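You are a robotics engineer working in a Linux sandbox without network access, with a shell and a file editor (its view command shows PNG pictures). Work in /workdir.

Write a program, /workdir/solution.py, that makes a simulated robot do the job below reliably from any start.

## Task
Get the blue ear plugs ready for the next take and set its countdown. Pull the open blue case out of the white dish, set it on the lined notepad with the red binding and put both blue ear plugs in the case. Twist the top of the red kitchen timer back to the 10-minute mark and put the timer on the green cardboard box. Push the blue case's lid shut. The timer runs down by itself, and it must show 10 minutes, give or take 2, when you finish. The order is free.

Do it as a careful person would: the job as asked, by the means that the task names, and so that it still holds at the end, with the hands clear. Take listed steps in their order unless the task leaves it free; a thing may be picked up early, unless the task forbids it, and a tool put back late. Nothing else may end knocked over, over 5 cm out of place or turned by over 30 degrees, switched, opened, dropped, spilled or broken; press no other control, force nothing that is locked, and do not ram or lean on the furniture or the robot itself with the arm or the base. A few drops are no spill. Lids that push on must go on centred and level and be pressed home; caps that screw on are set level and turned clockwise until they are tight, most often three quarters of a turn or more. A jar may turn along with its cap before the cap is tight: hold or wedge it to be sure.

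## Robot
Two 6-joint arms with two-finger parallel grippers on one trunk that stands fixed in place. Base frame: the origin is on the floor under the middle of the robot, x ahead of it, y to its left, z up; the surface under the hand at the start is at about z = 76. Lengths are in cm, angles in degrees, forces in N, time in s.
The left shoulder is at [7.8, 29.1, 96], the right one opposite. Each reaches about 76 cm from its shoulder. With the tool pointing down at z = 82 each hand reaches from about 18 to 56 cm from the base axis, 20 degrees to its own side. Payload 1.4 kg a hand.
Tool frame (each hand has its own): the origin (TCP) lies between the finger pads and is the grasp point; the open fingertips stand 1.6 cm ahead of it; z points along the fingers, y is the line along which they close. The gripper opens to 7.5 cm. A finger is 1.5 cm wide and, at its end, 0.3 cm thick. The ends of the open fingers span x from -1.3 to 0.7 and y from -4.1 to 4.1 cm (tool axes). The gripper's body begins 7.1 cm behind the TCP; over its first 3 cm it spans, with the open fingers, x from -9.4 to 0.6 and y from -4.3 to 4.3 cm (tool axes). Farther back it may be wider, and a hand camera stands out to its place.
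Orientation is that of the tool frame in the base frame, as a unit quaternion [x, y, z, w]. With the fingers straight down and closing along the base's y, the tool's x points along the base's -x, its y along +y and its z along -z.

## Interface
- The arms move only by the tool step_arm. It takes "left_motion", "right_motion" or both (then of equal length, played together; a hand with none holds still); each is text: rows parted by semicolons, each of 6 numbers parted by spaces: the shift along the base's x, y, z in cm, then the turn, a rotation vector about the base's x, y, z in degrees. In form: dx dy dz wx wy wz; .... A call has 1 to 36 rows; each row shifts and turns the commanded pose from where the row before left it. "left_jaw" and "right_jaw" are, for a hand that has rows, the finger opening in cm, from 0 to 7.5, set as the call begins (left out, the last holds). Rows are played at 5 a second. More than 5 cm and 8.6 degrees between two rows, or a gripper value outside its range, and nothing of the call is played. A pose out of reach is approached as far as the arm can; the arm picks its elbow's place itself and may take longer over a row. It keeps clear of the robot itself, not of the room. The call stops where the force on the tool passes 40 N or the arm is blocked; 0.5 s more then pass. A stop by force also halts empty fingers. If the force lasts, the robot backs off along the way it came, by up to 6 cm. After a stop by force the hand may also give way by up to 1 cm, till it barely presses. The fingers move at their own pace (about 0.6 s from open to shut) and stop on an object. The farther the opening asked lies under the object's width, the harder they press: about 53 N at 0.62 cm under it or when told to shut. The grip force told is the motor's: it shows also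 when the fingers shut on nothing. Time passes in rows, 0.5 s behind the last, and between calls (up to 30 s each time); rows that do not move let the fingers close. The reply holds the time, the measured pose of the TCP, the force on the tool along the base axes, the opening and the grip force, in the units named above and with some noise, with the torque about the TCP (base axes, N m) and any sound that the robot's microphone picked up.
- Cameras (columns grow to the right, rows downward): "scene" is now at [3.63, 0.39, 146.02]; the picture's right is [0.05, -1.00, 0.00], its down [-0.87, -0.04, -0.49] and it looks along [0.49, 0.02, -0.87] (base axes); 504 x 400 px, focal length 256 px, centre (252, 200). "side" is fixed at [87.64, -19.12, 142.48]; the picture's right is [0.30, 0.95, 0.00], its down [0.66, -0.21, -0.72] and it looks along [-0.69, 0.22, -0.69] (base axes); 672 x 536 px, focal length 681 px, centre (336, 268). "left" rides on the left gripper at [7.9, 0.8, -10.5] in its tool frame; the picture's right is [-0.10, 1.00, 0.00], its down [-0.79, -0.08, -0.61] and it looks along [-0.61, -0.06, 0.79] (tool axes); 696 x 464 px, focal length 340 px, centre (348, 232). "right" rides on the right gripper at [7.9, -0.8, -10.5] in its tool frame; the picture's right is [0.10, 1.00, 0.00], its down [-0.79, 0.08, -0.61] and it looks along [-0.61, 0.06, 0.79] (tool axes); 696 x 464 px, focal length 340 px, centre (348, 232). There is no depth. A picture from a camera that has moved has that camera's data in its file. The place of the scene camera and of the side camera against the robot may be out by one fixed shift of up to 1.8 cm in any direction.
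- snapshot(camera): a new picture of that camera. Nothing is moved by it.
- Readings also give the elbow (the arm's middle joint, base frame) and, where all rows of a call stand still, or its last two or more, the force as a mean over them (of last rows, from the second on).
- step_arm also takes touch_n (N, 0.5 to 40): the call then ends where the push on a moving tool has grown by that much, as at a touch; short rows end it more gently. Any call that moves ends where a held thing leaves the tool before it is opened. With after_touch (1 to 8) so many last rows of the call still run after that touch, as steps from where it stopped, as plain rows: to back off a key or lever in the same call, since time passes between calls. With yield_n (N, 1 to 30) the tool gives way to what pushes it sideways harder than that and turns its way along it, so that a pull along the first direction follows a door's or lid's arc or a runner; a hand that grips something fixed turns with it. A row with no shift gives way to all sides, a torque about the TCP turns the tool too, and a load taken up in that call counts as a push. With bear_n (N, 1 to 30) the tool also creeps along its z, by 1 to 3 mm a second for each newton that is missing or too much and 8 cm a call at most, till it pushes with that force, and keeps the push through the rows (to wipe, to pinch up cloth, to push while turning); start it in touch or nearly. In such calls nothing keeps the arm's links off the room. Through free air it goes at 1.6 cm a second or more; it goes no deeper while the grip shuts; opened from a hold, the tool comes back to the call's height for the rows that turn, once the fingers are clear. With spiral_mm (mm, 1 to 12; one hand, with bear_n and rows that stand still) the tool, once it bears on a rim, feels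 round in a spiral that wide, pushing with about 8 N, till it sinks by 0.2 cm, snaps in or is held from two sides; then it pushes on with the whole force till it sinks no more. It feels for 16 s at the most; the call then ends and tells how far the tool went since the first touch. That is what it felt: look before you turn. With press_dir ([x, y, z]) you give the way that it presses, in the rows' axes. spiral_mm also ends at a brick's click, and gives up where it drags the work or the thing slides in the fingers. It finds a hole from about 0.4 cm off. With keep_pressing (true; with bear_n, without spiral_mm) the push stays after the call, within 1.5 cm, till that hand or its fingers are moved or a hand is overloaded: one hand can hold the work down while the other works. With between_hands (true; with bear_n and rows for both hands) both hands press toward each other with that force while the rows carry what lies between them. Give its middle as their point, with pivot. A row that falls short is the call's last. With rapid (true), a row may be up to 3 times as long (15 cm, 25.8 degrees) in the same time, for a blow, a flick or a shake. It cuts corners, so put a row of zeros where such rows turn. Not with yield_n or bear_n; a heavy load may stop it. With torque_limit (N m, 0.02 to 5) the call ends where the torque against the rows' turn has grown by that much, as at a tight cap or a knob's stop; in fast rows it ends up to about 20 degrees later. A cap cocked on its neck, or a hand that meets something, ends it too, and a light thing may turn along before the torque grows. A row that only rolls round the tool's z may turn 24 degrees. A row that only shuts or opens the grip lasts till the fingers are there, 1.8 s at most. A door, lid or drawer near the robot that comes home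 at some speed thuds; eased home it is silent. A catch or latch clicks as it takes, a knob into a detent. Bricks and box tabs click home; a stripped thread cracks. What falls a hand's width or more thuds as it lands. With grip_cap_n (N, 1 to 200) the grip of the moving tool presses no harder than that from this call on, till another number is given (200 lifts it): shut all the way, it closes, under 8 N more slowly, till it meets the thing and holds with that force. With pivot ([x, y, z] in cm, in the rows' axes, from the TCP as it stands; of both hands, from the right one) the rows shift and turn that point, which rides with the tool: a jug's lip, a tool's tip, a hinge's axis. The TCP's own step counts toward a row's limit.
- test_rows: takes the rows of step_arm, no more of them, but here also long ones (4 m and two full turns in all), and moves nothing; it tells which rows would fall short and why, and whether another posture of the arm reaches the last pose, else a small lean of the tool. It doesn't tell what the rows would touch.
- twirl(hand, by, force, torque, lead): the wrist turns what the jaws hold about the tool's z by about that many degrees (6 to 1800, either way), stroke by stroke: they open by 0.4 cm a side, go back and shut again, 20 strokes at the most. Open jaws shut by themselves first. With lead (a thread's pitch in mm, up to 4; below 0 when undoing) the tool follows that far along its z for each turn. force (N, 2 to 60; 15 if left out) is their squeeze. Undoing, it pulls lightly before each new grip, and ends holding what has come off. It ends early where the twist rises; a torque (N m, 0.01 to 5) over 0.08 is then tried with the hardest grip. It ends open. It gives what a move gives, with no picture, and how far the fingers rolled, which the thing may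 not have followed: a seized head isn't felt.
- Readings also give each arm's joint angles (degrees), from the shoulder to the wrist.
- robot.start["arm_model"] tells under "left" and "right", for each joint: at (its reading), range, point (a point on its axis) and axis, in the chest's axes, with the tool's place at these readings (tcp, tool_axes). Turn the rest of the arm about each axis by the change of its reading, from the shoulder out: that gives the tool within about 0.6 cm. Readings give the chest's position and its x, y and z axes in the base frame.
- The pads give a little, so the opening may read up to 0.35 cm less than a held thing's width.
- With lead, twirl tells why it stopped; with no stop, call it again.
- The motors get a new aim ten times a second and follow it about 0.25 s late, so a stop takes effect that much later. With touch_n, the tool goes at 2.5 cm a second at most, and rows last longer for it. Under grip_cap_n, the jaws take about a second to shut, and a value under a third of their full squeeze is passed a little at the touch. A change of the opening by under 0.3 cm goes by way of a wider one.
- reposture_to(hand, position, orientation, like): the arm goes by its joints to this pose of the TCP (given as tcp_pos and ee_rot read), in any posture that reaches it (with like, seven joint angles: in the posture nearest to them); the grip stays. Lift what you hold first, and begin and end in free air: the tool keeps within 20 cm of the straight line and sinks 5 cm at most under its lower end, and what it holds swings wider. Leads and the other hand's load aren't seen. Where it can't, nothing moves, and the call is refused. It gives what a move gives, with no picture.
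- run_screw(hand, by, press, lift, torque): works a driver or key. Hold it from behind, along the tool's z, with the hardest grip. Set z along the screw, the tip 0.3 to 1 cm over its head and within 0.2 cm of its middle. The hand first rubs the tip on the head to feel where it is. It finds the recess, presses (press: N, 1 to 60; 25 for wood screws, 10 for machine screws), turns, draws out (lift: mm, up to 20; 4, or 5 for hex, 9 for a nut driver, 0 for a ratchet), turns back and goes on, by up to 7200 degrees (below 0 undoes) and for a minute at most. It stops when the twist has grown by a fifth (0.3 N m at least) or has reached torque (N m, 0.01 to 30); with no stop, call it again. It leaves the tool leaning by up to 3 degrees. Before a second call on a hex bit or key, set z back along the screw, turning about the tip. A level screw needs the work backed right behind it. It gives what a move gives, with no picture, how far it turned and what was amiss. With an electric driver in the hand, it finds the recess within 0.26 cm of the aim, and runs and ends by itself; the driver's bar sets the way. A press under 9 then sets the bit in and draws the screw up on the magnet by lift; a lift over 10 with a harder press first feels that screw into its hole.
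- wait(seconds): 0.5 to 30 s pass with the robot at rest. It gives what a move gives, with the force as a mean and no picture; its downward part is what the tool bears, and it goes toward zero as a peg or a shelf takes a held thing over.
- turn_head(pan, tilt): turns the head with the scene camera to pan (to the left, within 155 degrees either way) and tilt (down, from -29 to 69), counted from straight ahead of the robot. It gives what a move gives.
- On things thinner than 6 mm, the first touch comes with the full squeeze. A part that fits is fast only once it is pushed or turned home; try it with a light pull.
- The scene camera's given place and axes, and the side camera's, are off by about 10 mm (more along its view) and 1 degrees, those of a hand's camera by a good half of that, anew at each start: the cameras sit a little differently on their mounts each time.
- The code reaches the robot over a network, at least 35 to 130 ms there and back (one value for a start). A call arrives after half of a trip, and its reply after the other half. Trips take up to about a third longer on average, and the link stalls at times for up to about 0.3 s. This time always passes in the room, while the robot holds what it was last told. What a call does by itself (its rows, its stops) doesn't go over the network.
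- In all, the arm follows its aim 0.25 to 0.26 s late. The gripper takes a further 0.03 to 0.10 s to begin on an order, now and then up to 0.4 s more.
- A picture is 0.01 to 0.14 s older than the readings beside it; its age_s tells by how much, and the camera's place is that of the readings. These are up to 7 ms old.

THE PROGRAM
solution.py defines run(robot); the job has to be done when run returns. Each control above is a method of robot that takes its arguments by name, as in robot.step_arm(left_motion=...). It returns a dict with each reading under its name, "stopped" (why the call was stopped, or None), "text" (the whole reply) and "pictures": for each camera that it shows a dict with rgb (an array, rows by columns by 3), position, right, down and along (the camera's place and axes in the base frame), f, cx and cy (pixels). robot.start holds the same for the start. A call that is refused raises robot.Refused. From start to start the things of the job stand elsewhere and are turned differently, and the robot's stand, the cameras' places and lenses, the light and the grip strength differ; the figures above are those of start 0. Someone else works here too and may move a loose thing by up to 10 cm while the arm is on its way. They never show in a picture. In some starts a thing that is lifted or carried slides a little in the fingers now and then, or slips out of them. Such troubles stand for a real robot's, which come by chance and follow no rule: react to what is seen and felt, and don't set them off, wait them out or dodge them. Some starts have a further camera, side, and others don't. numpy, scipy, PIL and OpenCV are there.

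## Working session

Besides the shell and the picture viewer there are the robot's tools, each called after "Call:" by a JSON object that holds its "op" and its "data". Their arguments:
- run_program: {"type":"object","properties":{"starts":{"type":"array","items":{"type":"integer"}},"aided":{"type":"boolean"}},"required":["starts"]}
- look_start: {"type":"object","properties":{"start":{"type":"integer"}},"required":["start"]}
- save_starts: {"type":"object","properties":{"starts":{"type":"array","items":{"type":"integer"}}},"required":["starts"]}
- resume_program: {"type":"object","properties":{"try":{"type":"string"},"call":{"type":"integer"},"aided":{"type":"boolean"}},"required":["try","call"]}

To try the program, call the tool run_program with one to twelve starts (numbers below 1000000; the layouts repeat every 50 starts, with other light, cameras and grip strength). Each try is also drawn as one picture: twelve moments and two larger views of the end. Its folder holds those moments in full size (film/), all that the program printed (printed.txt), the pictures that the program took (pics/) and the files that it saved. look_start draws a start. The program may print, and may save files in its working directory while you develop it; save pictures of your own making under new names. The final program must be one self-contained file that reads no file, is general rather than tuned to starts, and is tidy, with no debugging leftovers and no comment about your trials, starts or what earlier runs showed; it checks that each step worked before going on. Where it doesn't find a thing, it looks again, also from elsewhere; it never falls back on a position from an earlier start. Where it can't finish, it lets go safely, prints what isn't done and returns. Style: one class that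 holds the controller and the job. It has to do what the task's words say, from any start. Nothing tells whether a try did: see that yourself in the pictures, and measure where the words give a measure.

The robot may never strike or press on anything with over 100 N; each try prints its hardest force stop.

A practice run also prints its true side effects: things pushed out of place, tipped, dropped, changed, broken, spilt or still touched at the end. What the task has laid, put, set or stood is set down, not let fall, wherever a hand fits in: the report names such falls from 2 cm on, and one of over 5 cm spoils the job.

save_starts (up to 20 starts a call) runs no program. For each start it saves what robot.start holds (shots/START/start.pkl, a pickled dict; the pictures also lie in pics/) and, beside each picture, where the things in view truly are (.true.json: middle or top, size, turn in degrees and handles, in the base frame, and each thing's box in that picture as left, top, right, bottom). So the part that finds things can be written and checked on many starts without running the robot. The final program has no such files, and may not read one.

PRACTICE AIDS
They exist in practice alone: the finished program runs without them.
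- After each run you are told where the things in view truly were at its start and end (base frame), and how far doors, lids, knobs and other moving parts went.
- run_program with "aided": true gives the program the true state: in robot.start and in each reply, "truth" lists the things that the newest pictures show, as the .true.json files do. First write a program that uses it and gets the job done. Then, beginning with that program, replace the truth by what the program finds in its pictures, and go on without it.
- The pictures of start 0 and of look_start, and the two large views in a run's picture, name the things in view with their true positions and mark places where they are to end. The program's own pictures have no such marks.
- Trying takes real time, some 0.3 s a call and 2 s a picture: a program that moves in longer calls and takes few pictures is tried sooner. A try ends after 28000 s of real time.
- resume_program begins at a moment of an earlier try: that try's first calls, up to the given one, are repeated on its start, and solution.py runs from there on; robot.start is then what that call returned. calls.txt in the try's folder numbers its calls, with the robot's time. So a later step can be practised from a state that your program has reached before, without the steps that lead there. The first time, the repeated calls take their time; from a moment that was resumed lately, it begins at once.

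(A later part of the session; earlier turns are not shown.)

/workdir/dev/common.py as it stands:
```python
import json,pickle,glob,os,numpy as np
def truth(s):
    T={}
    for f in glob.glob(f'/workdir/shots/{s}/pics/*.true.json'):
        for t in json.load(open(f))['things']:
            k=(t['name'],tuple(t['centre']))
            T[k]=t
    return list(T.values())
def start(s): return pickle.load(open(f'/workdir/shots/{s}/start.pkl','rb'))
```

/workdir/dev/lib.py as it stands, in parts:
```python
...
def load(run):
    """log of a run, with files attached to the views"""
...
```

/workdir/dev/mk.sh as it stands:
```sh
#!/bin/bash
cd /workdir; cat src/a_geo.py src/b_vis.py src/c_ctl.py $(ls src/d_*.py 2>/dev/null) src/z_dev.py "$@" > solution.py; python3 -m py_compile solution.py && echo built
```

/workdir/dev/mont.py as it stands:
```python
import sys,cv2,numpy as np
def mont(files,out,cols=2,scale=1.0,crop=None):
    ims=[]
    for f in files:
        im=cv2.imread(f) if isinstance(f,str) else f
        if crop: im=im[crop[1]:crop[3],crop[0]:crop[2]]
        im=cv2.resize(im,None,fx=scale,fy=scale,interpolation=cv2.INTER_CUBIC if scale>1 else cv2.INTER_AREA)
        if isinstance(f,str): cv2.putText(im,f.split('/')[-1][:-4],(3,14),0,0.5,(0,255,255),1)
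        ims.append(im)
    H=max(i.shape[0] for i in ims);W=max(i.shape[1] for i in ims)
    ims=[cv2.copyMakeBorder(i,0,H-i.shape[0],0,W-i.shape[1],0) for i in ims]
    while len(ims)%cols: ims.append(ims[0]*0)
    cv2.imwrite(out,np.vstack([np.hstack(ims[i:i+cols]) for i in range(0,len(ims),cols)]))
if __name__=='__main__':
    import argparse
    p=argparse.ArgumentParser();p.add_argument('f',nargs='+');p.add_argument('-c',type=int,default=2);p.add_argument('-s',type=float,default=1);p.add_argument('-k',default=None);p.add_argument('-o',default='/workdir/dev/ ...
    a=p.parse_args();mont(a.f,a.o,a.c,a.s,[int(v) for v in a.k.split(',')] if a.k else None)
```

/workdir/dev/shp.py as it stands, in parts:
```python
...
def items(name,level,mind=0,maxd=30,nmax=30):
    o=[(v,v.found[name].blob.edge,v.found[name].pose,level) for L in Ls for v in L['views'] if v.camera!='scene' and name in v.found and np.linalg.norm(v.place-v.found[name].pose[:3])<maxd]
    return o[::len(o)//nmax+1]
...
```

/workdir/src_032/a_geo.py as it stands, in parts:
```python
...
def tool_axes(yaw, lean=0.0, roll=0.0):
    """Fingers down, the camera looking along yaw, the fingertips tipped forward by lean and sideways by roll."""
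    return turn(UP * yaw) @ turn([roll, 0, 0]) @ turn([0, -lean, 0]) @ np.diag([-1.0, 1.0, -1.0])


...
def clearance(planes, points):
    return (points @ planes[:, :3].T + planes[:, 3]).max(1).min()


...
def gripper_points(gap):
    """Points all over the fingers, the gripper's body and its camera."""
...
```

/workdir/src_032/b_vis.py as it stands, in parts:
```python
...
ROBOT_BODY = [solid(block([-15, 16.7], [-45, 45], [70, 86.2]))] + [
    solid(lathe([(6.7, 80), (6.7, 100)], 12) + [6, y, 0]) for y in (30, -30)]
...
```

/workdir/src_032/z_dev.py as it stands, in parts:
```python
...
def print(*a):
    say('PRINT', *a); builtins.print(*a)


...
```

```bash
cd /workdir/dev && cat > t_probe2.py <<'E'
from lib import *
import re
out,arms=pickle.load(open('/workdir/runs/035_start47/probe.pkl','rb'))
T={}
for hand,p,yaw,lean,z,t in out:
    m=re.search(r'short: row (\d+).*\(row \d+: ([^;]*); short by ([\d.]+)',t)
    a=tool_axes(yaw,lean)
    xm=next((23.5-d for d in np.arange(-4,9,0.1) if min(clearance(s,gripper_points(2.6)@a.T+p-[d,0,0]) for s in ROBOT_BODY)<0),0)
    if m: x=23.5-0.25*(int(m[1])-3)+float(m[3]); s='%4.1f%s' % (x,' ' if 'body' in m[2] else '*') if int(m[1])>2 else '  -- '
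    else: s='free '
    T.setdefault((hand,yaw),{})[lean,z]=s+'(%4.1f)'%xm
for k,v in T.items(): print('%5s %4d'%k,' | '.join(' '.join(v.get((l,z),' '*11) for z in (76.3,78.3,80.8)) for l in (-24,-16,-8,0)))
E
python3 t_probe2.py
```

```text
 left -120 25.8 (27.3) 25.8 (27.3) 25.6 (26.9) | 25.3 (26.7) 25.3 (26.4) 24.9 (26.1) | 25.0 (25.9) 24.9 (25.8) 22.8 (24.9) | 24.4 (25.3) 24.1 (25.3) 21.4 (23.0)
 left -105 23.4 (24.6) 23.4 (24.6) 23.4 (24.3) | 23.2 (24.3) 23.2 (24.1) 22.8 (23.9) | 23.0 (23.8) 22.9 (23.7) 21.5 (22.8) | 22.8 (23.5) 22.5 (23.5) 20.4 (21.6)
 left  -90 20.8 (21.3) 20.8 (21.3) 20.8 (21.3) | 20.8 (21.3) 20.8 (21.3) 20.2 (21.3) | 20.8 (21.3) 20.6 (21.3) 19.8 (20.4) | 20.8 (21.3) 20.2 (21.3) 19.4 (19.7)
 left  -75 19.5 (20.5) 19.5 (20.5) 18.9 (19.4) | 19.9 (20.7) 19.9 (20.7) 19.1 (19.5) | 20.1 (21.0) 20.1 (21.0) 19.2 (19.6) | 20.4 (21.3) 20.4 (21.3) 19.4 (19.8)
 left  -60 18.6 (19.4) 18.6 (19.4) 18.2 (18.7) | 19.1 (19.9) 19.1 (19.9) 18.6 (19.0) | 19.6 (20.5) 19.6 (20.5) 18.9 (19.3) | 20.1 (22.0) 20.1 (21.0) 19.2 (19.7)
 left  -45 17.6 (18.2) 17.8 (18.2) 18.1 (18.2) | 18.2 (18.9) 18.2 (18.9) 18.1 (18.4) | 18.9 (19.7) 18.9 (19.7) 18.5 (18.9) | 19.6 (23.7) 19.6 (20.4) 18.9 (19.4)
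 left  -30 17.1 (18.0) 17.6 (18.0) 17.9 (18.0) | 17.4 (18.0) 17.6 (18.0) 17.9 (18.0) | 18.1 (18.7) 18.1 (18.7) 17.9 (18.2) | 19.0 (25.0) 19.0 (19.6) 18.6 (18.8)
 left  -15 16.5 (17.7) 17.1 (17.7) 17.6 (17.7) | 16.9 (17.7) 17.4 (17.7) 17.6 (17.7) | 17.4 (17.7) 17.4 (17.7) 17.1 (17.7) | 18.1 (25.8) 18.1 (18.6) 17.1 (18.2)
 left    0 16.0 (17.3) 16.8 (17.3) 17.1 (17.3) | 16.4 (17.3) 17.0 (17.3) 17.1 (17.3) | 16.8 (17.3) 17.1 (17.3) 17.1 (17.3) | 17.2 (26.1) 17.2 (17.4) 17.1 (17.4)
 left   15 16.5 (17.7) 17.2 (17.7) 17.6 (17.7) | 16.9 (17.7) 17.4 (17.7) 17.6 (17.7) | 17.4 (17.7) 17.4 (17.7) 17.1 (17.7) | 18.1 (25.8) 18.1 (18.6) 17.1 (18.2)
 left   30 17.1 (18.0) 17.6 (18.0) 17.8 (18.0) | 17.4 (18.0) 17.8 (18.0) 17.9 (18.0) | 18.1 (18.7) 18.1 (18.7) 17.9 (18.2) | 18.9 (25.0) 18.9 (19.6) 18.6 (18.8)
 left   45 17.6 (18.2) 17.8 (18.2) 18.1 (18.2) | 18.2 (18.9) 18.2 (18.9) 18.1 (18.4) | 18.8 (19.7) 18.8 (19.7) 18.5 (18.9) | 19.6 (23.7) 19.5 (20.4) 19.1 (19.4)
 left   60 18.6 (19.4) 18.6 (19.4) 18.4 (18.7) | 19.0 (19.9) 19.0 (19.9) 18.6 (19.0) | 19.6 (20.5) 19.6 (20.5) 18.9 (19.3) | 20.2 (22.0) 20.0 (21.0) 19.4 (19.7)
 left   75 19.6 (20.5) 19.5 (20.5) 18.9 (19.4) | 19.9 (20.7) 19.8 (20.7) 19.1 (19.5) | 20.3 (21.0) 19.9 (21.0) 19.2 (19.6) | 21.8*(21.3) 21.8*(21.3) 21.8*(19.8)
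right  -60 21.0*(19.4) 21.0*(19.4) 21.0*(18.7) | 22.1*(19.9) 22.1*(19.9) 22.1*(19.0) |                                     |                                    
right  -45 17.8 (18.2) 18.0 (18.2) 18.4 (18.2) | 18.4 (18.9) 18.4 (18.9) 18.3 (18.4) | 19.1 (19.7) 19.1 (19.7) 18.8 (18.9) | 19.8 (23.7) 19.8 (20.4) 19.4 (19.4)
right  -30 17.1 (18.0) 17.6 (18.0) 18.1 (18.0) | 17.6 (18.0) 17.8 (18.0) 18.1 (18.0) | 18.3 (18.7) 18.3 (18.7) 18.2 (18.2) | 19.1 (25.0) 19.1 (19.6) 18.9 (18.8)
right  -15 16.6 (17.7) 17.2 (17.7) 17.9 (17.7) | 17.1 (17.7) 17.4 (17.7) 17.8 (17.7) | 17.6 (17.7) 17.6 (17.7) 17.8 (17.7) | 18.3 (25.8) 18.3 (18.6) 18.2 (18.2)
right    0 16.1 (17.3) 16.9 (17.3) 17.4 (17.3) | 16.5 (17.3) 17.1 (17.3) 17.4 (17.3) | 17.0 (17.3) 17.2 (17.3) 17.4 (17.3) | 17.4 (26.1) 17.4 (17.4) 17.4 (17.4)
right   15                                     | 17.1 (17.7) 17.4 (17.7) 17.8 (17.7) | 17.6 (17.7) 17.6 (17.7) 17.8 (17.7) | 18.4 (25.8) 18.4 (18.6) 18.2 (18.2)
right   30                                     |                                     | 18.3 (18.7) 18.3 (18.7) 18.2 (18.2) | 19.2 (25.0) 19.2 (19.6) 18.9 (18.8)
right   45                                     |                                     | 19.2 (19.7) 19.2 (19.7) 18.9 (18.9) | 19.9 (23.7) 19.9 (20.4) 19.3 (19.4)
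right   60                                     |                                     | 19.8 (20.5) 19.9 (20.5) 19.2 (19.3) | 20.3 (22.0) 20.3 (21.0) 19.8 (19.7)
right   75                                     |                                     | 20.3 (21.0) 20.3 (21.0) 19.6 (19.6) | 20.6 (21.3) 20.6 (21.3) 19.9 (19.8)
right   90                                     |                                     | 20.9 (21.3) 20.9 (21.3) 20.1 (20.4) | 20.9 (21.3) 20.6 (21.3) 19.8 (19.7)
right  105                                     | 23.4 (24.3)                         | 23.2 (23.8) 23.1 (23.7) 22.4 (22.8) | 22.9 (23.5) 22.6 (23.5) 20.9 (21.6)
right  120                                     | 25.6 (26.7) 25.6 (26.4)   -- (26.1) | 25.2 (25.9) 25.2 (25.8) 24.0 (24.9) | 24.6 (25.3) 24.4 (25.3) 21.9 (23.0)
```

```bash
cd /workdir && dev/mk.sh
```

```text
built
```

Call:
{"op": "run_program", "data": {"starts": [540,541,542,543,544,545,546,548,549,594,598,593], "aided": true}}

```text
start 540: the program ran to its end; ended at 214 s after 175 calls; force stops 0; side effects: none; picture: runs/036_start540/film.png
truly, at the start (base frame, cm): ear plug case middle [55.0, 9.0, 77.6], turned -90.0 degrees; test log pad middle [42.0, -1.4, 76.3], turned -175.0 degrees; two-flange ear plug middle [37.0, 13.0, 76.5], turned -114.0 degrees; two-flange ear plug middle [30.0, 7.7, 76.6], turned -50.0 degrees; dial middle [41.0, -15.0, 80.8], turned to 104.2 degrees (shut 0.0, open 355.0); kitchen timer middle [41.0, -15.0, 77.7], turned -90.0 degrees; large ear plug box middle [50.6, -24.2, 77.3], turned 167.0 degrees; ear plug case lid middle [51.7, 9.0, 80.1], turned to 120.0 degrees (shut 0.0, open 170.0); drying dish middle [55.0, 9.0, 77.2], turned -90.0 degrees; table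 tripod middle [55.1, -42.7, 94.2], turned -90.0 degrees; pocket camera middle [55.0, -45.1, 109.4], turned -112.0 degrees; camera record button middle [56.7, -45.0, 107.6], slid to -0.0 (shut 0.0, open 0.1); camera swivel arm middle [55.6, -43.5, 114.3], turned to -0.0 degrees (shut -90.0, open 90.0); camera power button middle [56.2, -46.3, 107.6], slid to -0.0 (shut 0.0, open 0.1); camera head middle [55.3, -44.5, 114.6], turned to -0.0 degrees (shut -45.0, open 45.0); small camera plug middle [57.7, -46.2, 105.9], turned -112.0 degrees
truly, at the end (base frame, cm): ear plug case middle [41.8, -4.1, 77.5], turned -132.0 degrees; test log pad middle [42.0, -1.4, 76.3], turned -175.0 degrees; two-flange ear plug middle [42.2, -4.0, 77.4], turned -42.0 degrees; two-flange ear plug middle [41.5, -4.6, 77.4], turned 145.0 degrees; dial middle [50.5, -24.1, 83.4], turned to 57.3 degrees (shut 0.0, open 355.0); kitchen timer middle [50.5, -24.1, 80.3], turned -93.0 degrees; large ear plug box middle [50.6, -24.2, 77.3], turned 167.0 degrees; ear plug case lid middle [41.8, -4.2, 78.7], turned to -0.0 degrees (shut 0.0, open 170.0); mobile phone middle [50.3, -50.4, 108.4], turned -112.0 degrees; table tripod middle [55.1, -42.7, 94.2], turned -90.0 degrees; pocket camera middle [55.0, -45.1, 109.4], turned -112.0 degrees; camera power button middle [56.2, -46.3, 107.6], slid to -0.0 (shut 0.0, open 0.1); camera record button middle [56.7, -45.0, 107.6], slid to -0.0 (shut 0.0, open 0.1); small camera plug middle [57.7, -46.2, 105.9], turned -112.0 degrees; camera head middle [55.3, -44.5, 114.6], turned to -0.0 degrees (shut -45.0, open 45.0); camera swivel arm middle [55.6, -43.5, 114.3], turned to -0.0 degrees (shut -90.0, open 90.0)
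truly, parts that move: dial turns from 0 (shut) to 355 (open) degrees: 104.2 at the start, 57.3 to 104.2 on the way, 57.3 at the end; ear plug case lid turns from 0 (shut) to 170 (open) degrees: 120 at the start, -0 to 120.2 on the way, -0 at the end; camera record button slides from 0 (shut) to 1 (open) mm: -0 at the start, -0 to -0 on the way, -0 at the end; camera swivel arm turns from -90 (shut) to 90 (open) degrees: -0 at the start, -0 to -0 on the way, -0 at the end; camera power button slides from 0 (shut) to 1 (open) mm: -0 at the start, -0 to -0 on the way, -0 at the end; camera head turns from -45 (shut) to 45 (open) degrees: -0 at the start, -0 to -0 on the way, -0 at the end; right mouse button slides from 0 (shut) to 1 (open) mm: -0 at the start, -0 to -0 on the way, -0 at the end; mouse wheel turns from 0 (shut) to 360 (open) degrees: -0 at the start, -0 to -0 on the way, -0 at the end
Setback: the timer is not to be seen where it was
Done; the timer shows 9.6 minutes.

start 541: the program ran to its end; ended at 229 s after 174 calls; force stops 0; side effects: none; picture: runs/036_start541/film.png
truly, at the start (base frame, cm): ear plug case middle [60.0, 14.0, 77.6], turned -90.0 degrees; test log pad middle [44.4, 14.8, 76.3], turned -6.0 degrees; two-flange ear plug middle [27.1, 10.1, 76.6], turned -33.0 degrees; two-flange ear plug middle [32.1, -6.8, 76.6], turned -177.0 degrees; dial middle [46.0, -10.0, 80.8], turned to 104.2 degrees (shut 0.0, open 355.0); kitchen timer middle [46.0, -10.0, 77.7], turned -90.0 degrees; large ear plug box middle [58.0, -23.0, 77.3], turned -169.0 degrees; ear plug case lid middle [56.7, 14.0, 80.1], turned to 120.0 degrees (shut 0.0, open 170.0); drying dish middle [60.0, 14.0, 77.2], turned -90.0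 degrees
truly, at the end (base frame, cm): ear plug case middle [44.4, 14.1, 77.5], turned -119.0 degrees; test log pad middle [44.4, 14.8, 76.3], turned -6.0 degrees; two-flange ear plug middle [44.0, 13.4, 77.4], turned -33.0 degrees; two-flange ear plug middle [44.6, 14.7, 77.4], turned 146.0 degrees; dial middle [57.8, -23.1, 83.4], turned to 59.4 degrees (shut 0.0, open 355.0); kitchen timer middle [57.8, -23.1, 80.3], turned -98.0 degrees; large ear plug box middle [58.1, -23.0, 77.3], turned -169.0 degrees; ear plug case lid middle [44.5, 14.1, 78.7], turned to -0.0 degrees (shut 0.0, open 170.0); mobile phone middle [55.3, -45.5, 108.4], turned -112.0 degrees; table tripod middle [60.1, -37.8, 94.2], turned -90.0 degrees; pocket camera middle [60.0, -40.1, 109.4], turned -112.0 degrees; camera head middle [60.3, -39.6, 114.6], turned to -0.0 degrees (shut -45.0, open 45.0); camera swivel arm middle [60.6, -38.5, 114.3], turned to -0.0 degrees (shut -90.0, open 90.0); demonstration ear block middle [56.5, 68.4, 78.1], turned -90.0 degrees
truly, parts that move: dial turns from 0 (shut) to 355 (open) degrees: 104.2 at the start, 59.4 to 104.2 on the way, 59.4 at the end; ear plug case lid turns from 0 (shut) to 170 (open) degrees: 120 at the start, -0 to 120.2 on the way, -0 at the end; camera swivel arm turns from -90 (shut) to 90 (open) degrees: -0 at the start, -0 to -0 on the way, -0 at the end; camera head turns from -45 (shut) to 45 (open) degrees: -0 at the start, -0 to -0 on the way, -0 at the end; right mouse button slides from 0 (shut) to 1 (open) mm: -0 at the start, -0 to -0 on the way, -0 at the end; ear plug case lid turns from 0 (shut) to 170 (open) degrees: 120 at the start, 120 to 120 on the way, 120 at the end; ear plug case lid turns from 0 (shut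) to 170 (open) degrees: 26 at the start, 26 to 26 on the way, 26 at the end; ear plug case lid turns from 0 (shut) to 170 (open) degrees: 120 at the start, 120 to 120 on the way, 120 at the end
Setback: the timer is no longer where it was
Done; the timer shows 9.9 minutes.

start 542: the program ran to its end; ended at 238 s after 177 calls; force stops 0; side effects: none; picture: runs/036_start542/film.png
truly, at the start (base frame, cm): ear plug case middle [55.0, 14.0, 77.6], turned -90.0 degrees; test log pad middle [39.6, 15.5, 76.3], turned -91.0 degrees; two-flange ear plug middle [30.0, 24.1, 76.6], turned 140.0 degrees; two-flange ear plug middle [21.7, 4.0, 76.6], turned 76.0 degrees; dial middle [41.0, -10.0, 80.8], turned to 104.1 degrees (shut 0.0, open 355.0); kitchen timer middle [41.0, -10.0, 77.7], turned -90.0 degrees; large ear plug box middle [61.7, -14.1, 77.3], turned 173.0 degrees; ear plug case lid middle [51.7, 14.0, 80.1], turned to 120.0 degrees (shut 0.0, open 170.0); demonstration ear block middle [51.5, 68.4, 78.1], turned -90.0 degrees; drying dish middle [55.0, 14.0, 77.2], turned -90.0 degrees; table tripod middle [55.1, -37.7, 94.2], turned -90.0 degrees
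truly, at the end (base frame, cm): ear plug case middle [42.8, 13.6, 77.5], turned -91.0 degrees; test log pad middle [39.6, 15.5, 76.3], turned -91.0 degrees; two-flange ear plug middle [43.0, 14.0, 77.4], turned 178.0 degrees; two-flange ear plug middle [42.6, 12.8, 77.4], turned -12.0 degrees; dial middle [61.5, -14.5, 83.4], turned to 58.2 degrees (shut 0.0, open 355.0); kitchen timer middle [61.5, -14.5, 80.3], turned -90.0 degrees; large ear plug box middle [61.8, -14.1, 77.3], turned 173.0 degrees; ear plug case lid middle [42.9, 13.6, 78.7], turned to -0.0 degrees (shut 0.0, open 170.0); mobile phone middle [50.3, -45.4, 108.4], turned -112.0 degrees; table tripod middle [55.1, -37.7, 94.2], turned -90.0 degrees; pocket camera middle [55.0, -40.1, 109.4], turned -112.0 degrees; camera head middle [55.3, -39.5, 114.6], turned to -0.0 degrees (shut -45.0, open 45.0); camera swivel arm middle [55.6, -38.5, 114.3], turned to -0.0 degrees (shut -90.0, open 90.0); demonstration ear block middle [51.5, 68.4, 78.1], turned -90.0 degrees; camera cable middle [66.4, -33.1, 89.2]
truly, parts that move: dial turns from 0 (shut) to 355 (open) degrees: 104.1 at the start, 58.2 to 104.1 on the way, 58.2 at the end; ear plug case lid turns from 0 (shut) to 170 (open) degrees: 120 at the start, -0 to 120.2 on the way, -0 at the end; camera swivel arm turns from -90 (shut) to 90 (open) degrees: -0 at the start, -0 to -0 on the way, -0 at the end; camera head turns from -45 (shut) to 45 (open) degrees: -0 at the start, -0 to -0 on the way, -0 at the end; right mouse button slides from 0 (shut) to 1 (open) mm: -0 at the start, -0 to -0 on the way, -0 at the end; ear plug case lid turns from 0 (shut) to 170 (open) degrees: 120 at the start, 120 to 120 on the way, 120 at the end; ear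 plug case lid turns from 0 (shut) to 170 (open) degrees: 26 at the start, 26 to 26 on the way, 26 at the end; ear plug case lid turns from 0 (shut) to 170 (open) degrees: 120 at the start, 120 to 120 on the way, 120 at the end
Setback: the timer is no longer where it was
Done; the timer shows 9.7 minutes.

start 543: the program ran to its end; ended at 198 s after 163 calls; force stops 0; side effects: none; picture: runs/036_start543/film.png
truly, at the start (base frame, cm): ear plug case middle [60.0, 9.0, 77.6], turned -90.0 degrees; test log pad middle [45.3, -0.3, 76.3], turned -21.0 degrees; two-flange ear plug middle [30.7, 22.3, 76.6], turned -53.0 degrees; two-flange ear plug middle [38.5, 13.0, 76.6], turned 78.0 degrees; dial middle [46.0, -15.0, 80.8], turned to 104.1 degrees (shut 0.0, open 355.0); kitchen timer middle [46.0, -15.0, 77.7], turned -90.0 degrees; large ear plug box middle [63.7, -11.7, 77.3], turned -27.0 degrees; ear plug case lid middle [56.7, 9.0, 80.1], turned to 120.0 degrees (shut 0.0, open 170.0); demonstration ear block middle [56.5, 63.4, 78.1], turned -90.0 degrees; drying dish middle [60.0, 9.0, 77.2], turned -90.0 degrees
truly, at the end (base frame, cm): ear plug case middle [42.3, -3.2, 77.5], turned -123.0 degrees; test log pad middle [45.3, -0.3, 76.3], turned -21.0 degrees; two-flange ear plug middle [42.1, -3.8, 77.4], turned -24.0 degrees; two-flange ear plug middle [42.7, -2.8, 77.4], turned 148.0 degrees; dial middle [63.4, -12.1, 83.4], turned to 58.4 degrees (shut 0.0, open 355.0); kitchen timer middle [63.4, -12.1, 80.3], turned -80.0 degrees; large ear plug box middle [63.7, -11.7, 77.3], turned -27.0 degrees; ear plug case lid middle [42.4, -3.2, 78.7], turned to -0.0 degrees (shut 0.0, open 170.0); mobile phone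 middle [55.3, -50.4, 108.4], turned -112.0 degrees; table tripod middle [60.1, -42.7, 94.2], turned -90.0 degrees; pocket camera middle [60.0, -45.1, 109.4], turned -112.0 degrees; camera head middle [60.3, -44.5, 114.6], turned to -0.0 degrees (shut -45.0, open 45.0); camera swivel arm middle [60.6, -43.5, 114.3], turned to -0.0 degrees (shut -90.0, open 90.0); demonstration ear block middle [56.5, 63.4, 78.1], turned -90.0 degrees
truly, parts that move: dial turns from 0 (shut) to 355 (open) degrees: 104.1 at the start, 58.4 to 104.1 on the way, 58.4 at the end; ear plug case lid turns from 0 (shut) to 170 (open) degrees: 120 at the start, -0 to 120.2 on the way, -0 at the end; camera swivel arm turns from -90 (shut) to 90 (open) degrees: -0 at the start, -0 to -0 on the way, -0 at the end; camera head turns from -45 (shut) to 45 (open) degrees: -0 at the start, -0 to -0 on the way, -0 at the end; ear plug case lid turns from 0 (shut) to 170 (open) degrees: 120 at the start, 120 to 120 on the way, 120 at the end; ear plug case lid turns from 0 (shut) to 170 (open) degrees: 26 at the start, 26 to 26 on the way, 26 at the end; right mouse button slides from 0 (shut) to 1 (open) mm: -0 at the start, -0 to -0 on the way, -0 at the end; ear plug case lid turns from 0 (shut) to 170 (open) degrees: 120 at the start, 120 to 120 on the way, 120 at the end
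Done; the timer shows 9.7 minutes.

start 544: the program ran to its end; ended at 231 s after 177 calls; force stops 0; side effects: none; picture: runs/036_start544/film.png
truly, at the start (base frame, cm): ear plug case middle [60.0, 4.0, 77.6], turned -90.0 degrees; test log pad middle [39.1, 7.5, 76.3], turned -84.0 degrees; two-flange ear plug middle [42.9, 16.8, 76.5], turned 89.0 degrees; two-flange ear plug middle [32.3, -3.1, 76.6], turned -75.0 degrees; dial middle [46.0, -20.0, 80.8], turned to 104.2 degrees (shut 0.0, open 355.0); kitchen timer middle [46.0, -20.0, 77.7], turned -90.0 degrees; large ear plug box middle [68.8, -17.1, 77.3], turned -12.0 degrees; ear plug case lid middle [56.7, 4.0, 80.1], turned to 120.0 degrees (shut 0.0, open 170.0); drying dish middle [60.0, 4.0, 77.2], turned -90.0 degrees; table tripod middle [60.1, -47.7, 94.2], turned -90.0 degrees; pocket camera middle [60.0, -50.1, 109.4], turned -112.0 degrees; camera swivel arm middle [60.6, -48.5, 114.3], turned to -0.0 degrees (shut -90.0, open 90.0); mobile phone middle [55.3, -55.4, 108.4], turned -112.0 degrees; camera head middle [60.3, -49.5, 114.6], turned to -0.0 degrees (shut -45.0, open 45.0); camera cable middle [71.4, -43.1, 89.2]
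truly, at the end (base frame, cm): ear plug case middle [35.9, 8.5, 77.5], turned -125.0 degrees; test log pad middle [39.1, 7.5, 76.3], turned -84.0 degrees; two-flange ear plug middle [36.1, 8.8, 77.4], turned 146.0 degrees; two-flange ear plug middle [35.3, 8.1, 77.4], turned -49.0 degrees; dial middle [69.0, -17.5, 83.4], turned to 58.3 degrees (shut 0.0, open 355.0); kitchen timer middle [69.0, -17.5, 80.3], turned -78.0 degrees; large ear plug box middle [68.8, -17.1, 77.3], turned -12.0 degrees; ear plug case lid middle [35.9, 8.5, 78.7], turned to -0.0 degrees (shut 0.0, open 170.0); mobile phone middle [55.3, -55.4, 108.4], turned -112.0 degrees; table tripod middle [60.1, -47.7, 94.2], turned -90.0 degrees; pocket camera middle [60.0, -50.1, 109.4], turned -112.0 degrees; camera head middle [60.3, -49.5, 114.6], turned to -0.0 degrees (shut -45.0, open 45.0); camera swivel arm middle [60.6, -48.5, 114.3], turned to -0.0 degrees (shut -90.0, open 90.0); demonstration ear block middle [56.5, 58.4, 78.1], turned -90.0 degrees
truly, parts that move: dial turns from 0 (shut) to 355 (open) degrees: 104.2 at the start, 58.3 to 104.2 on the way, 58.3 at the end; ear plug case lid turns from 0 (shut) to 170 (open) degrees: 120 at the start, -0 to 120.2 on the way, -0 at the end; camera swivel arm turns from -90 (shut) to 90 (open) degrees: -0 at the start, -0 to -0 on the way, -0 at the end; camera head turns from -45 (shut) to 45 (open) degrees: -0 at the start, -0 to -0 on the way, -0 at the end; ear plug case lid turns from 0 (shut) to 170 (open) degrees: 120 at the start, 120 to 120 on the way, 120 at the end; ear plug case lid turns from 0 (shut) to 170 (open) degrees: 26 at the start, 26 to 26 on the way, 26 at the end; right mouse button slides from 0 (shut) to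 1 (open) mm: -0 at the start, -0 to -0 on the way, -0 at the end; ear plug case lid turns from 0 (shut) to 170 (open) degrees: 120 at the start, 120 to 120 on the way, 120 at the end
Setback: the timer is no longer where it was
Done; the timer shows 9.7 minutes.

start 545: the program ran to its end; ended at 207 s after 173 calls; force stops 0; side effects: none; picture: runs/036_start545/film.png
truly, at the start (base frame, cm): ear plug case middle [60.0, 14.0, 77.6], turned -90.0 degrees; test log pad middle [45.5, 22.5, 76.3], turned -2.0 degrees; two-flange ear plug middle [28.7, 24.5, 76.6], turned 39.0 degrees; two-flange ear plug middle [37.9, 4.1, 76.6], turned -165.0 degrees; dial middle [46.0, -10.0, 80.8], turned to 104.2 degrees (shut 0.0, open 355.0); kitchen timer middle [46.0, -10.0, 77.7], turned -90.0 degrees; large ear plug box middle [62.7, -5.3, 77.3], turned -118.0 degrees; ear plug case lid middle [56.7, 14.0, 80.1], turned to 120.0 degrees (shut 0.0, open 170.0); drying dish middle [60.0, 14.0, 77.2], turned -90.0 degrees; table tripod middle [60.1, -37.7, 94.2], turned -90.0 degrees; pocket camera middle [60.0, -40.1, 109.4], turned -112.0 degrees; camera record button middle [61.7, -40.0, 107.6], slid to -0.0 (shut 0.0, open 0.1); camera swivel arm middle [60.6, -38.5, 114.3], turned to -0.0 degrees (shut -90.0, open 90.0); mobile phone middle [55.3, -45.4, 108.4], turned -112.0 degrees; camera power button middle [61.2, -41.3, 107.6], slid to -0.0 (shut 0.0, open 0.1); camera head middle [60.3, -39.5, 114.6], turned to -0.0 degrees (shut -45.0, open 45.0)
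truly, at the end (base frame, cm): ear plug case middle [47.4, 22.4, 77.5], turned -104.0 degrees; test log pad middle [45.5, 22.5, 76.3], turned -2.0 degrees; two-flange ear plug middle [47.3, 21.7, 77.4], turned -6.0 degrees; two-flange ear plug middle [47.7, 22.8, 77.4], turned 163.0 degrees; dial middle [62.6, -5.5, 83.4], turned to 59.2 degrees (shut 0.0, open 355.0); kitchen timer middle [62.5, -5.5, 80.3], turned -80.0 degrees; large ear plug box middle [62.7, -5.3, 77.3], turned -118.0 degrees; ear plug case lid middle [47.5, 22.4, 78.7], turned to -0.0 degrees (shut 0.0, open 170.0); mobile phone middle [55.3, -45.4, 108.4], turned -112.0 degrees; table tripod middle [60.1, -37.7, 94.2], turned -90.0 degrees; pocket camera middle [60.0, -40.1, 109.4], turned -112.0 degrees; camera power button middle [61.2, -41.3, 107.6], slid to -0.0 (shut 0.0, open 0.1); camera record button middle [61.7, -40.0, 107.6], slid to -0.0 (shut 0.0, open 0.1); camera head middle [60.3, -39.5, 114.6], turned to -0.0 degrees (shut -45.0, open 45.0); small camera plug middle [62.7, -41.2, 105.9], turned -112.0 degrees; camera swivel arm middle [60.6, -38.5, 114.3], turned to -0.0 degrees (shut -90.0, open 90.0)
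truly, parts that move: dial turns from 0 (shut) to 355 (open) degrees: 104.2 at the start, 59.2 to 104.2 on the way, 59.2 at the end; ear plug case lid turns from 0 (shut) to 170 (open) degrees: 120 at the start, -0 to 121.7 on the way, -0 at the end; camera record button slides from 0 (shut) to 1 (open) mm: -0 at the start, -0 to -0 on the way, -0 at the end; camera swivel arm turns from -90 (shut) to 90 (open) degrees: -0 at the start, -0 to -0 on the way, -0 at the end; camera power button slides from 0 (shut) to 1 (open) mm: -0 at the start, -0 to -0 on the way, -0 at the end; camera head turns from -45 (shut) to 45 (open) degrees: -0 at the start, -0 to -0 on the way, -0 at the end; ear plug case lid turns from 0 (shut) to 170 (open) degrees: 120 at the start, 120 to 120 on the way, 120 at the end; ear plug case lid turns from 0 (shut) to 170 (open) degrees: 26 at the start, 26 to 26 on the way, 26 at the end
Done; the timer shows 9.9 minutes.

start 546: the program ran to its end; ended at 200 s after 164 calls; force stops 0; side effects: none; picture: runs/036_start546/film.png
truly, at the start (base frame, cm): ear plug case middle [55.0, 9.0, 77.6], turned -90.0 degrees; test log pad middle [39.3, 15.4, 76.3], turned -176.0 degrees; two-flange ear plug middle [25.7, 12.7, 76.6], turned 76.0 degrees; two-flange ear plug middle [39.5, -6.0, 76.5], turned -134.0 degrees; dial middle [41.0, -15.0, 80.8], turned to 104.0 degrees (shut 0.0, open 355.0); kitchen timer middle [41.0, -15.0, 77.7], turned -90.0 degrees; large ear plug box middle [60.2, -24.0, 77.3], turned 117.0 degrees; ear plug case lid middle [51.7, 9.0, 80.1], turned to 120.0 degrees (shut 0.0, open 170.0); demonstration ear block middle [51.5, 63.4, 78.1], turned -90.0 degrees; drying dish middle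 [55.0, 9.0, 77.2], turned -90.0 degrees
truly, at the end (base frame, cm): ear plug case middle [40.7, 18.0, 77.5], turned -111.0 degrees; test log pad middle [39.2, 15.1, 76.3], turned -176.0 degrees; two-flange ear plug middle [40.7, 17.3, 77.4], turned 166.0 degrees; two-flange ear plug middle [40.9, 18.6, 77.4], turned 172.0 degrees; dial middle [59.9, -24.1, 83.4], turned to 59.1 degrees (shut 0.0, open 355.0); kitchen timer middle [59.9, -24.1, 80.3], turned -90.0 degrees; large ear plug box middle [60.2, -24.0, 77.3], turned 117.0 degrees; ear plug case lid middle [40.7, 18.0, 78.7], turned to -0.0 degrees (shut 0.0, open 170.0); mobile phone middle [50.3, -50.5, 108.4], turned -112.0 degrees; table tripod middle [55.1, -42.8, 94.2], turned -90.0 degrees; pocket camera middle [55.0, -45.1, 109.4], turned -112.0 degrees; camera head middle [55.3, -44.6, 114.6], turned to -0.0 degrees (shut -45.0, open 45.0); camera swivel arm middle [55.6, -43.5, 114.3], turned to -0.0 degrees (shut -90.0, open 90.0); demonstration ear block middle [51.5, 63.4, 78.1], turned -90.0 degrees; camera cable middle [66.4, -38.1, 89.2]
truly, parts that move: dial turns from 0 (shut) to 355 (open) degrees: 104 at the start, 59.1 to 104 on the way, 59.1 at the end; ear plug case lid turns from 0 (shut) to 170 (open) degrees: 120 at the start, -0 to 120.3 on the way, -0 at the end; camera swivel arm turns from -90 (shut) to 90 (open) degrees: -0 at the start, -0 to -0 on the way, -0 at the end; camera head turns from -45 (shut) to 45 (open) degrees: -0 at the start, -0 to -0 on the way, -0 at the end; right mouse button slides from 0 (shut) to 1 (open) mm: -0 at the start, -0 to -0 on the way, -0 at the end; ear plug case lid turns from 0 (shut) to 170 (open) degrees: 120 at the start, 120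 to 120 on the way, 120 at the end; ear plug case lid turns from 0 (shut) to 170 (open) degrees: 26 at the start, 26 to 26 on the way, 26 at the end; ear plug case lid turns from 0 (shut) to 170 (open) degrees: 120 at the start, 120 to 120 on the way, 120 at the end
Done; the timer shows 9.9 minutes.

start 548: the program ran to its end; ended at 226 s after 190 calls; force stops 0; side effects: none; picture: runs/036_start548/film.png
truly, at the start (base frame, cm): ear plug case middle [55.0, 4.0, 77.6], turned -90.0 degrees; test log pad middle [32.4, 11.8, 76.3], turned -126.0 degrees; two-flange ear plug middle [22.0, -2.4, 76.6], turned -43.0 degrees; two-flange ear plug middle [36.6, -6.5, 76.6], turned -158.0 degrees; dial middle [41.0, -20.0, 80.8], turned to 104.3 degrees (shut 0.0, open 355.0); kitchen timer middle [41.0, -20.0, 77.7], turned -90.0 degrees; large ear plug box middle [56.9, -14.0, 77.3], turned 59.0 degrees; ear plug case lid middle [51.7, 4.0, 80.1], turned to 120.0 degrees (shut 0.0, open 170.0); drying dish middle [55.0, 4.0, 77.2], turned -90.0 degrees; table tripod middle [55.1, -47.8, 94.2], turned -90.0 degrees
truly, at the end (base frame, cm): ear plug case middle [33.6, 11.5, 77.5], turned -122.0 degrees; test log pad middle [32.4, 11.8, 76.3], turned -126.0 degrees; two-flange ear plug middle [33.1, 11.0, 77.4], turned -36.0 degrees; two-flange ear plug middle [33.9, 11.9, 77.4], turned 149.0 degrees; dial middle [56.5, -14.3, 83.4], turned to 59.7 degrees (shut 0.0, open 355.0); kitchen timer middle [56.5, -14.3, 80.3], turned -79.0 degrees; large ear plug box middle [56.9, -14.0, 77.3], turned 59.0 degrees; ear plug case lid middle [33.7, 11.5, 78.7], turned to -0.0 degrees (shut 0.0, open 170.0); mobile phone middle [50.3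, -55.5, 108.4], turned -112.0 degrees; table tripod middle [55.1, -47.8, 94.2], turned -90.0 degrees; pocket camera middle [55.0, -50.1, 109.4], turned -112.0 degrees; camera head middle [55.3, -49.6, 114.6], turned to -0.0 degrees (shut -45.0, open 45.0); small camera plug middle [57.7, -51.2, 105.9], turned -112.0 degrees; camera swivel arm middle [55.6, -48.5, 114.3], turned to -0.0 degrees (shut -90.0, open 90.0); demonstration ear block middle [51.5, 58.4, 78.1], turned -90.0 degrees; camera cable middle [66.4, -43.1, 89.2]
truly, parts that move: dial turns from 0 (shut) to 355 (open) degrees: 104.3 at the start, 59.7 to 104.3 on the way, 59.7 at the end; ear plug case lid turns from 0 (shut) to 170 (open) degrees: 120 at the start, -0 to 123.5 on the way, -0 at the end; camera swivel arm turns from -90 (shut) to 90 (open) degrees: -0 at the start, -0 to -0 on the way, -0 at the end; right mouse button slides from 0 (shut) to 1 (open) mm: -0 at the start, -0 to -0 on the way, -0 at the end; camera head turns from -45 (shut) to 45 (open) degrees: -0 at the start, -0 to -0 on the way, -0 at the end; ear plug case lid turns from 0 (shut) to 170 (open) degrees: 120 at the start, 120 to 120 on the way, 120 at the end; ear plug case lid turns from 0 (shut) to 170 (open) degrees: 26 at the start, 26 to 26 on the way, 26 at the end; ear plug case lid turns from 0 (shut) to 170 (open) degrees: 120 at the start, 120 to 120 on the way, 120 at the end
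Setback: the timer is no longer where it was
Done; the timer shows 10.0 minutes.

start 549: the program ran to its end; ended at 208 s after 167 calls; force stops 0; side effects: none; picture: runs/036_start549/film.png
truly, at the start (base frame, cm): ear plug case middle [55.0, 14.0, 77.6], turned -90.0 degrees; test log pad middle [35.4, 23.8, 76.3], turned 3.0 degrees; two-flange ear plug middle [26.7, 26.0, 76.6], turned 107.0 degrees; two-flange ear plug middle [42.5, 1.6, 76.6], turned 58.0 degrees; dial middle [41.0, -10.0, 80.8], turned to 104.1 degrees (shut 0.0, open 355.0); kitchen timer middle [41.0, -10.0, 77.7], turned -90.0 degrees; large ear plug box middle [54.6, -3.3, 77.3], turned -20.0 degrees; ear plug case lid middle [51.7, 14.0, 80.1], turned to 120.0 degrees (shut 0.0, open 170.0); demonstration ear block middle [51.5, 68.4, 78.1], turned -90.0 degrees; drying dish middle [55.0, 14.0, 77.2], turned -90.0 degrees; table tripod middle [55.1, -37.7, 94.2], turned -90.0 degrees
truly, at the end (base frame, cm): ear plug case middle [37.6, 19.6, 77.5], turned -104.0 degrees; test log pad middle [35.4, 23.8, 76.3], turned 3.0 degrees; two-flange ear plug middle [37.3, 18.9, 77.4], turned 148.0 degrees; two-flange ear plug middle [37.8, 20.4, 77.4], turned -8.0 degrees; dial middle [55.2, -3.1, 83.4], turned to 52.7 degrees (shut 0.0, open 355.0); kitchen timer middle [55.2, -3.1, 80.3], turned -86.0 degrees; large ear plug box middle [54.6, -3.3, 77.3], turned -20.0 degrees; ear plug case lid middle [37.7, 19.5, 78.7], turned to -0.0 degrees (shut 0.0, open 170.0); mobile phone middle [50.3, -45.4, 108.4], turned -112.0 degrees; table tripod middle [55.1, -37.7, 94.2], turned -90.0 degrees; pocket camera middle [55.0, -40.1, 109.4], turned -112.0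 degrees; camera head middle [55.3, -39.5, 114.6], turned to -0.0 degrees (shut -45.0, open 45.0); camera swivel arm middle [55.6, -38.5, 114.3], turned to -0.0 degrees (shut -90.0, open 90.0); demonstration ear block middle [51.5, 68.4, 78.1], turned -90.0 degrees; camera cable middle [66.4, -33.1, 89.2]
truly, parts that move: dial turns from 0 (shut) to 355 (open) degrees: 104.1 at the start, 52.7 to 104.1 on the way, 52.7 at the end; ear plug case lid turns from 0 (shut) to 170 (open) degrees: 120 at the start, -0 to 120.2 on the way, -0 at the end; right mouse button slides from 0 (shut) to 1 (open) mm: -0 at the start, -0 to -0 on the way, -0 at the end; left mouse button slides from 0 (shut) to 1 (open) mm: -0 at the start, -0 to -0 on the way, -0 at the end; camera head turns from -45 (shut) to 45 (open) degrees: -0 at the start, -0 to -0 on the way, -0 at the end; camera swivel arm turns from -90 (shut) to 90 (open) degrees: -0 at the start, -0 to -0 on the way, -0 at the end; ear plug case lid turns from 0 (shut) to 170 (open) degrees: 120 at the start, 120 to 120 on the way, 120 at the end; ear plug case lid turns from 0 (shut) to 170 (open) degrees: 26 at the start, 26 to 26 on the way, 26 at the end
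Done; the timer shows 9.8 minutes.

start 594: the program ran to its end; ended at 275 s after 212 calls; force stops 0; side effects: none; picture: runs/036_start594/film.png
truly, at the start (base frame, cm): ear plug case middle [60.0, 4.0, 77.6], turned -90.0 degrees; test log pad middle [39.1, 7.5, 76.3], turned -84.0 degrees; two-flange ear plug middle [42.9, 16.8, 76.5], turned 89.0 degrees; two-flange ear plug middle [32.3, -3.1, 76.6], turned -75.0 degrees; dial middle [46.0, -20.0, 80.8], turned to 104.2 degrees (shut 0.0, open 355.0); kitchen timer middle [46.0, -20.0, 77.7], turned -90.0 degrees; large ear plug box middle [68.8, -17.1, 77.3], turned -12.0 degrees; ear plug case lid middle [56.7, 4.0, 80.1], turned to 120.0 degrees (shut 0.0, open 170.0); drying dish middle [60.0, 4.0, 77.2], turned -90.0 degrees
truly, at the end (base frame, cm): ear plug case middle [35.3, 9.2, 77.5], turned -124.0 degrees; test log pad middle [39.1, 7.5, 76.3], turned -84.0 degrees; two-flange ear plug middle [35.8, 9.7, 77.4], turned 140.0 degrees; two-flange ear plug middle [35.0, 8.9, 77.4], turned -38.0 degrees; dial middle [69.0, -17.0, 83.4], turned to 57.8 degrees (shut 0.0, open 355.0); kitchen timer middle [69.0, -17.0, 80.3], turned -55.0 degrees; large ear plug box middle [68.8, -17.1, 77.3], turned -12.0 degrees; ear plug case lid middle [35.3, 9.2, 78.7], turned to -0.0 degrees (shut 0.0, open 170.0); mobile phone middle [55.3, -55.5, 108.4], turned -112.0 degrees; table tripod middle [60.1, -47.8, 94.2], turned -90.0 degrees; pocket camera middle [60.0, -50.1, 109.4], turned -112.0 degrees; camera head middle [60.3, -49.6, 114.6], turned to -0.0 degrees (shut -45.0, open 45.0); camera swivel arm middle [60.6, -48.5, 114.3], turned to -0.0 degrees (shut -90.0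, open 90.0); demonstration ear block middle [56.5, 58.4, 78.1], turned -90.0 degrees
truly, parts that move: dial turns from 0 (shut) to 355 (open) degrees: 104.2 at the start, 55.3 to 104.2 on the way, 57.8 at the end; ear plug case lid turns from 0 (shut) to 170 (open) degrees: 120 at the start, -0 to 120.3 on the way, -0 at the end; camera head turns from -45 (shut) to 45 (open) degrees: -0 at the start, -0 to -0 on the way, -0 at the end; camera swivel arm turns from -90 (shut) to 90 (open) degrees: -0 at the start, -0 to -0 on the way, -0 at the end; ear plug case lid turns from 0 (shut) to 170 (open) degrees: 120 at the start, 120 to 120 on the way, 120 at the end; ear plug case lid turns from 0 (shut) to 170 (open) degrees: 26 at the start, 26 to 26 on the way, 26 at the end; right mouse button slides from 0 (shut) to 1 (open) mm: -0 at the start, -0 to -0 on the way, -0 at the end; ear plug case lid turns from 0 (shut) to 170 (open) degrees: 120 at the start, 120 to 120 on the way, 120 at the end
Setback: the right hand did not get there: stopped in row 9 (right hand): the held thing left the tool; the commanded pose is now the measured one
Setback: the timer is no longer where it was
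Done; the timer shows 9.7 minutes.

start 598: the program ran to its end; ended at 255 s after 196 calls; force stops 0; side effects: none; picture: runs/036_start598/film.png
truly, at the start (base frame, cm): ear plug case middle [55.0, 4.0, 77.6], turned -90.0 degrees; test log pad middle [32.4, 11.8, 76.3], turned -126.0 degrees; two-flange ear plug middle [22.0, -2.4, 76.6], turned -43.0 degrees; two-flange ear plug middle [36.6, -6.5, 76.6], turned -158.0 degrees; dial middle [41.0, -20.0, 80.8], turned to 104.2 degrees (shut 0.0, open 355.0); kitchen timer middle [41.0, -20.0, 77.7], turned -90.0 degrees; large ear plug box middle [56.9, -14.0, 77.3], turned 59.0 degrees; ear plug case lid middle [51.7, 4.0, 80.1], turned to 120.0 degrees (shut 0.0, open 170.0); drying dish middle [55.0, 4.0, 77.2], turned -90.0 degrees; table tripod middle [55.1, -47.8, 94.2], turned -90.0 degrees
truly, at the end (base frame, cm): ear plug case middle [33.1, 11.9, 77.5], turned -125.0 degrees; test log pad middle [32.4, 11.8, 76.3], turned -125.0 degrees; two-flange ear plug middle [32.6, 11.3, 77.4], turned -41.0 degrees; two-flange ear plug middle [33.4, 12.0, 77.4], turned 145.0 degrees; dial middle [56.7, -14.4, 83.4], turned to 57.5 degrees (shut 0.0, open 355.0); kitchen timer middle [56.7, -14.4, 80.3], turned -62.0 degrees; large ear plug box middle [56.9, -14.0, 77.3], turned 59.0 degrees; ear plug case lid middle [33.2, 11.8, 78.7], turned to -0.0 degrees (shut 0.0, open 170.0); mobile phone middle [50.3, -55.5, 108.4], turned -112.0 degrees; table tripod middle [55.1, -47.8, 94.2], turned -90.0 degrees; pocket camera middle [55.0, -50.1, 109.4], turned -112.0 degrees; camera head middle [55.3, -49.6, 114.6], turned to -0.0 degrees (shut -45.0, open 45.0); camera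 swivel arm middle [55.6, -48.5, 114.3], turned to -0.0 degrees (shut -90.0, open 90.0); demonstration ear block middle [51.5, 58.4, 78.1], turned -90.0 degrees; camera cable middle [66.4, -43.1, 89.2]
truly, parts that move: dial turns from 0 (shut) to 355 (open) degrees: 104.2 at the start, 57.5 to 104.2 on the way, 57.5 at the end; ear plug case lid turns from 0 (shut) to 170 (open) degrees: 120 at the start, -0 to 120.3 on the way, -0 at the end; right mouse button slides from 0 (shut) to 1 (open) mm: -0 at the start, -0 to -0 on the way, -0 at the end; mouse wheel turns from 0 (shut) to 360 (open) degrees: -0 at the start, -0 to -0 on the way, -0 at the end; camera head turns from -45 (shut) to 45 (open) degrees: -0 at the start, -0 to -0 on the way, -0 at the end; camera swivel arm turns from -90 (shut) to 90 (open) degrees: -0 at the start, -0 to -0 on the way, -0 at the end; ear plug case lid turns from 0 (shut) to 170 (open) degrees: 120 at the start, 120 to 120 on the way, 120 at the end; ear plug case lid turns from 0 (shut) to 170 (open) degrees: 26 at the start, 26 to 26 on the way, 26 at the end
Setback: the timer is no longer where it was
Done; the timer shows 9.6 minutes.

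start 593: the program ran to its end; ended at 196 s after 160 calls; force stops 0; side effects: none; picture: runs/036_start593/film.png
truly, at the start (base frame, cm): ear plug case middle [60.0, 9.0, 77.6], turned -90.0 degrees; test log pad middle [45.3, -0.3, 76.3], turned -21.0 degrees; two-flange ear plug middle [30.7, 22.3, 76.6], turned -53.0 degrees; two-flange ear plug middle [38.5, 13.0, 76.6], turned 78.0 degrees; dial middle [46.0, -15.0, 80.8], turned to 104.1 degrees (shut 0.0, open 355.0); kitchen timer middle [46.0, -15.0, 77.7], turned -90.0 degrees; large ear plug box middle [63.7, -11.7, 77.3], turned -27.0 degrees; ear plug case lid middle [56.7, 9.0, 80.1], turned to 120.0 degrees (shut 0.0, open 170.0); drying dish middle [60.0, 9.0, 77.2], turned -90.0 degrees; table tripod middle [60.1, -42.8, 94.2], turned -90.0 degrees; pocket camera middle [60.0, -45.1, 109.4], turned -112.0 degrees
truly, at the end (base frame, cm): ear plug case middle [42.4, -3.5, 77.5], turned -131.0 degrees; test log pad middle [45.3, -0.3, 76.3], turned -21.0 degrees; two-flange ear plug middle [42.0, -4.2, 77.4], turned -38.0 degrees; two-flange ear plug middle [43.0, -2.9, 77.4], turned 137.0 degrees; dial middle [63.5, -11.9, 83.4], turned to 58.7 degrees (shut 0.0, open 355.0); kitchen timer middle [63.5, -11.9, 80.3], turned -80.0 degrees; large ear plug box middle [63.7, -11.7, 77.3], turned -27.0 degrees; ear plug case lid middle [42.5, -3.5, 78.7], turned to -0.0 degrees (shut 0.0, open 170.0); mobile phone middle [55.3, -50.5, 108.4], turned -112.0 degrees; table tripod middle [60.1, -42.8, 94.2], turned -90.0 degrees; pocket camera middle [60.0, -45.1, 109.4], turned -112.0 degrees; camera head middle [60.3, -44.6, 114.6], turned to -0.0 degrees (shut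 -45.0, open 45.0); camera swivel arm middle [60.6, -43.5, 114.3], turned to -0.0 degrees (shut -90.0, open 90.0); demonstration ear block middle [56.5, 63.4, 78.1], turned -90.0 degrees
truly, parts that move: dial turns from 0 (shut) to 355 (open) degrees: 104.1 at the start, 58.7 to 104.1 on the way, 58.7 at the end; ear plug case lid turns from 0 (shut) to 170 (open) degrees: 120 at the start, -0 to 120.7 on the way, -0 at the end; camera swivel arm turns from -90 (shut) to 90 (open) degrees: -0 at the start, -0 to -0 on the way, -0 at the end; camera head turns from -45 (shut) to 45 (open) degrees: -0 at the start, -0 to -0 on the way, -0 at the end; ear plug case lid turns from 0 (shut) to 170 (open) degrees: 120 at the start, 120 to 120 on the way, 120 at the end; ear plug case lid turns from 0 (shut) to 170 (open) degrees: 26 at the start, 26 to 26 on the way, 26 at the end; right mouse button slides from 0 (shut) to 1 (open) mm: -0 at the start, -0 to -0 on the way, -0 at the end; ear plug case lid turns from 0 (shut) to 170 (open) degrees: 120 at the start, 120 to 120 on the way, 120 at the end
Done; the timer shows 9.9 minutes.
```

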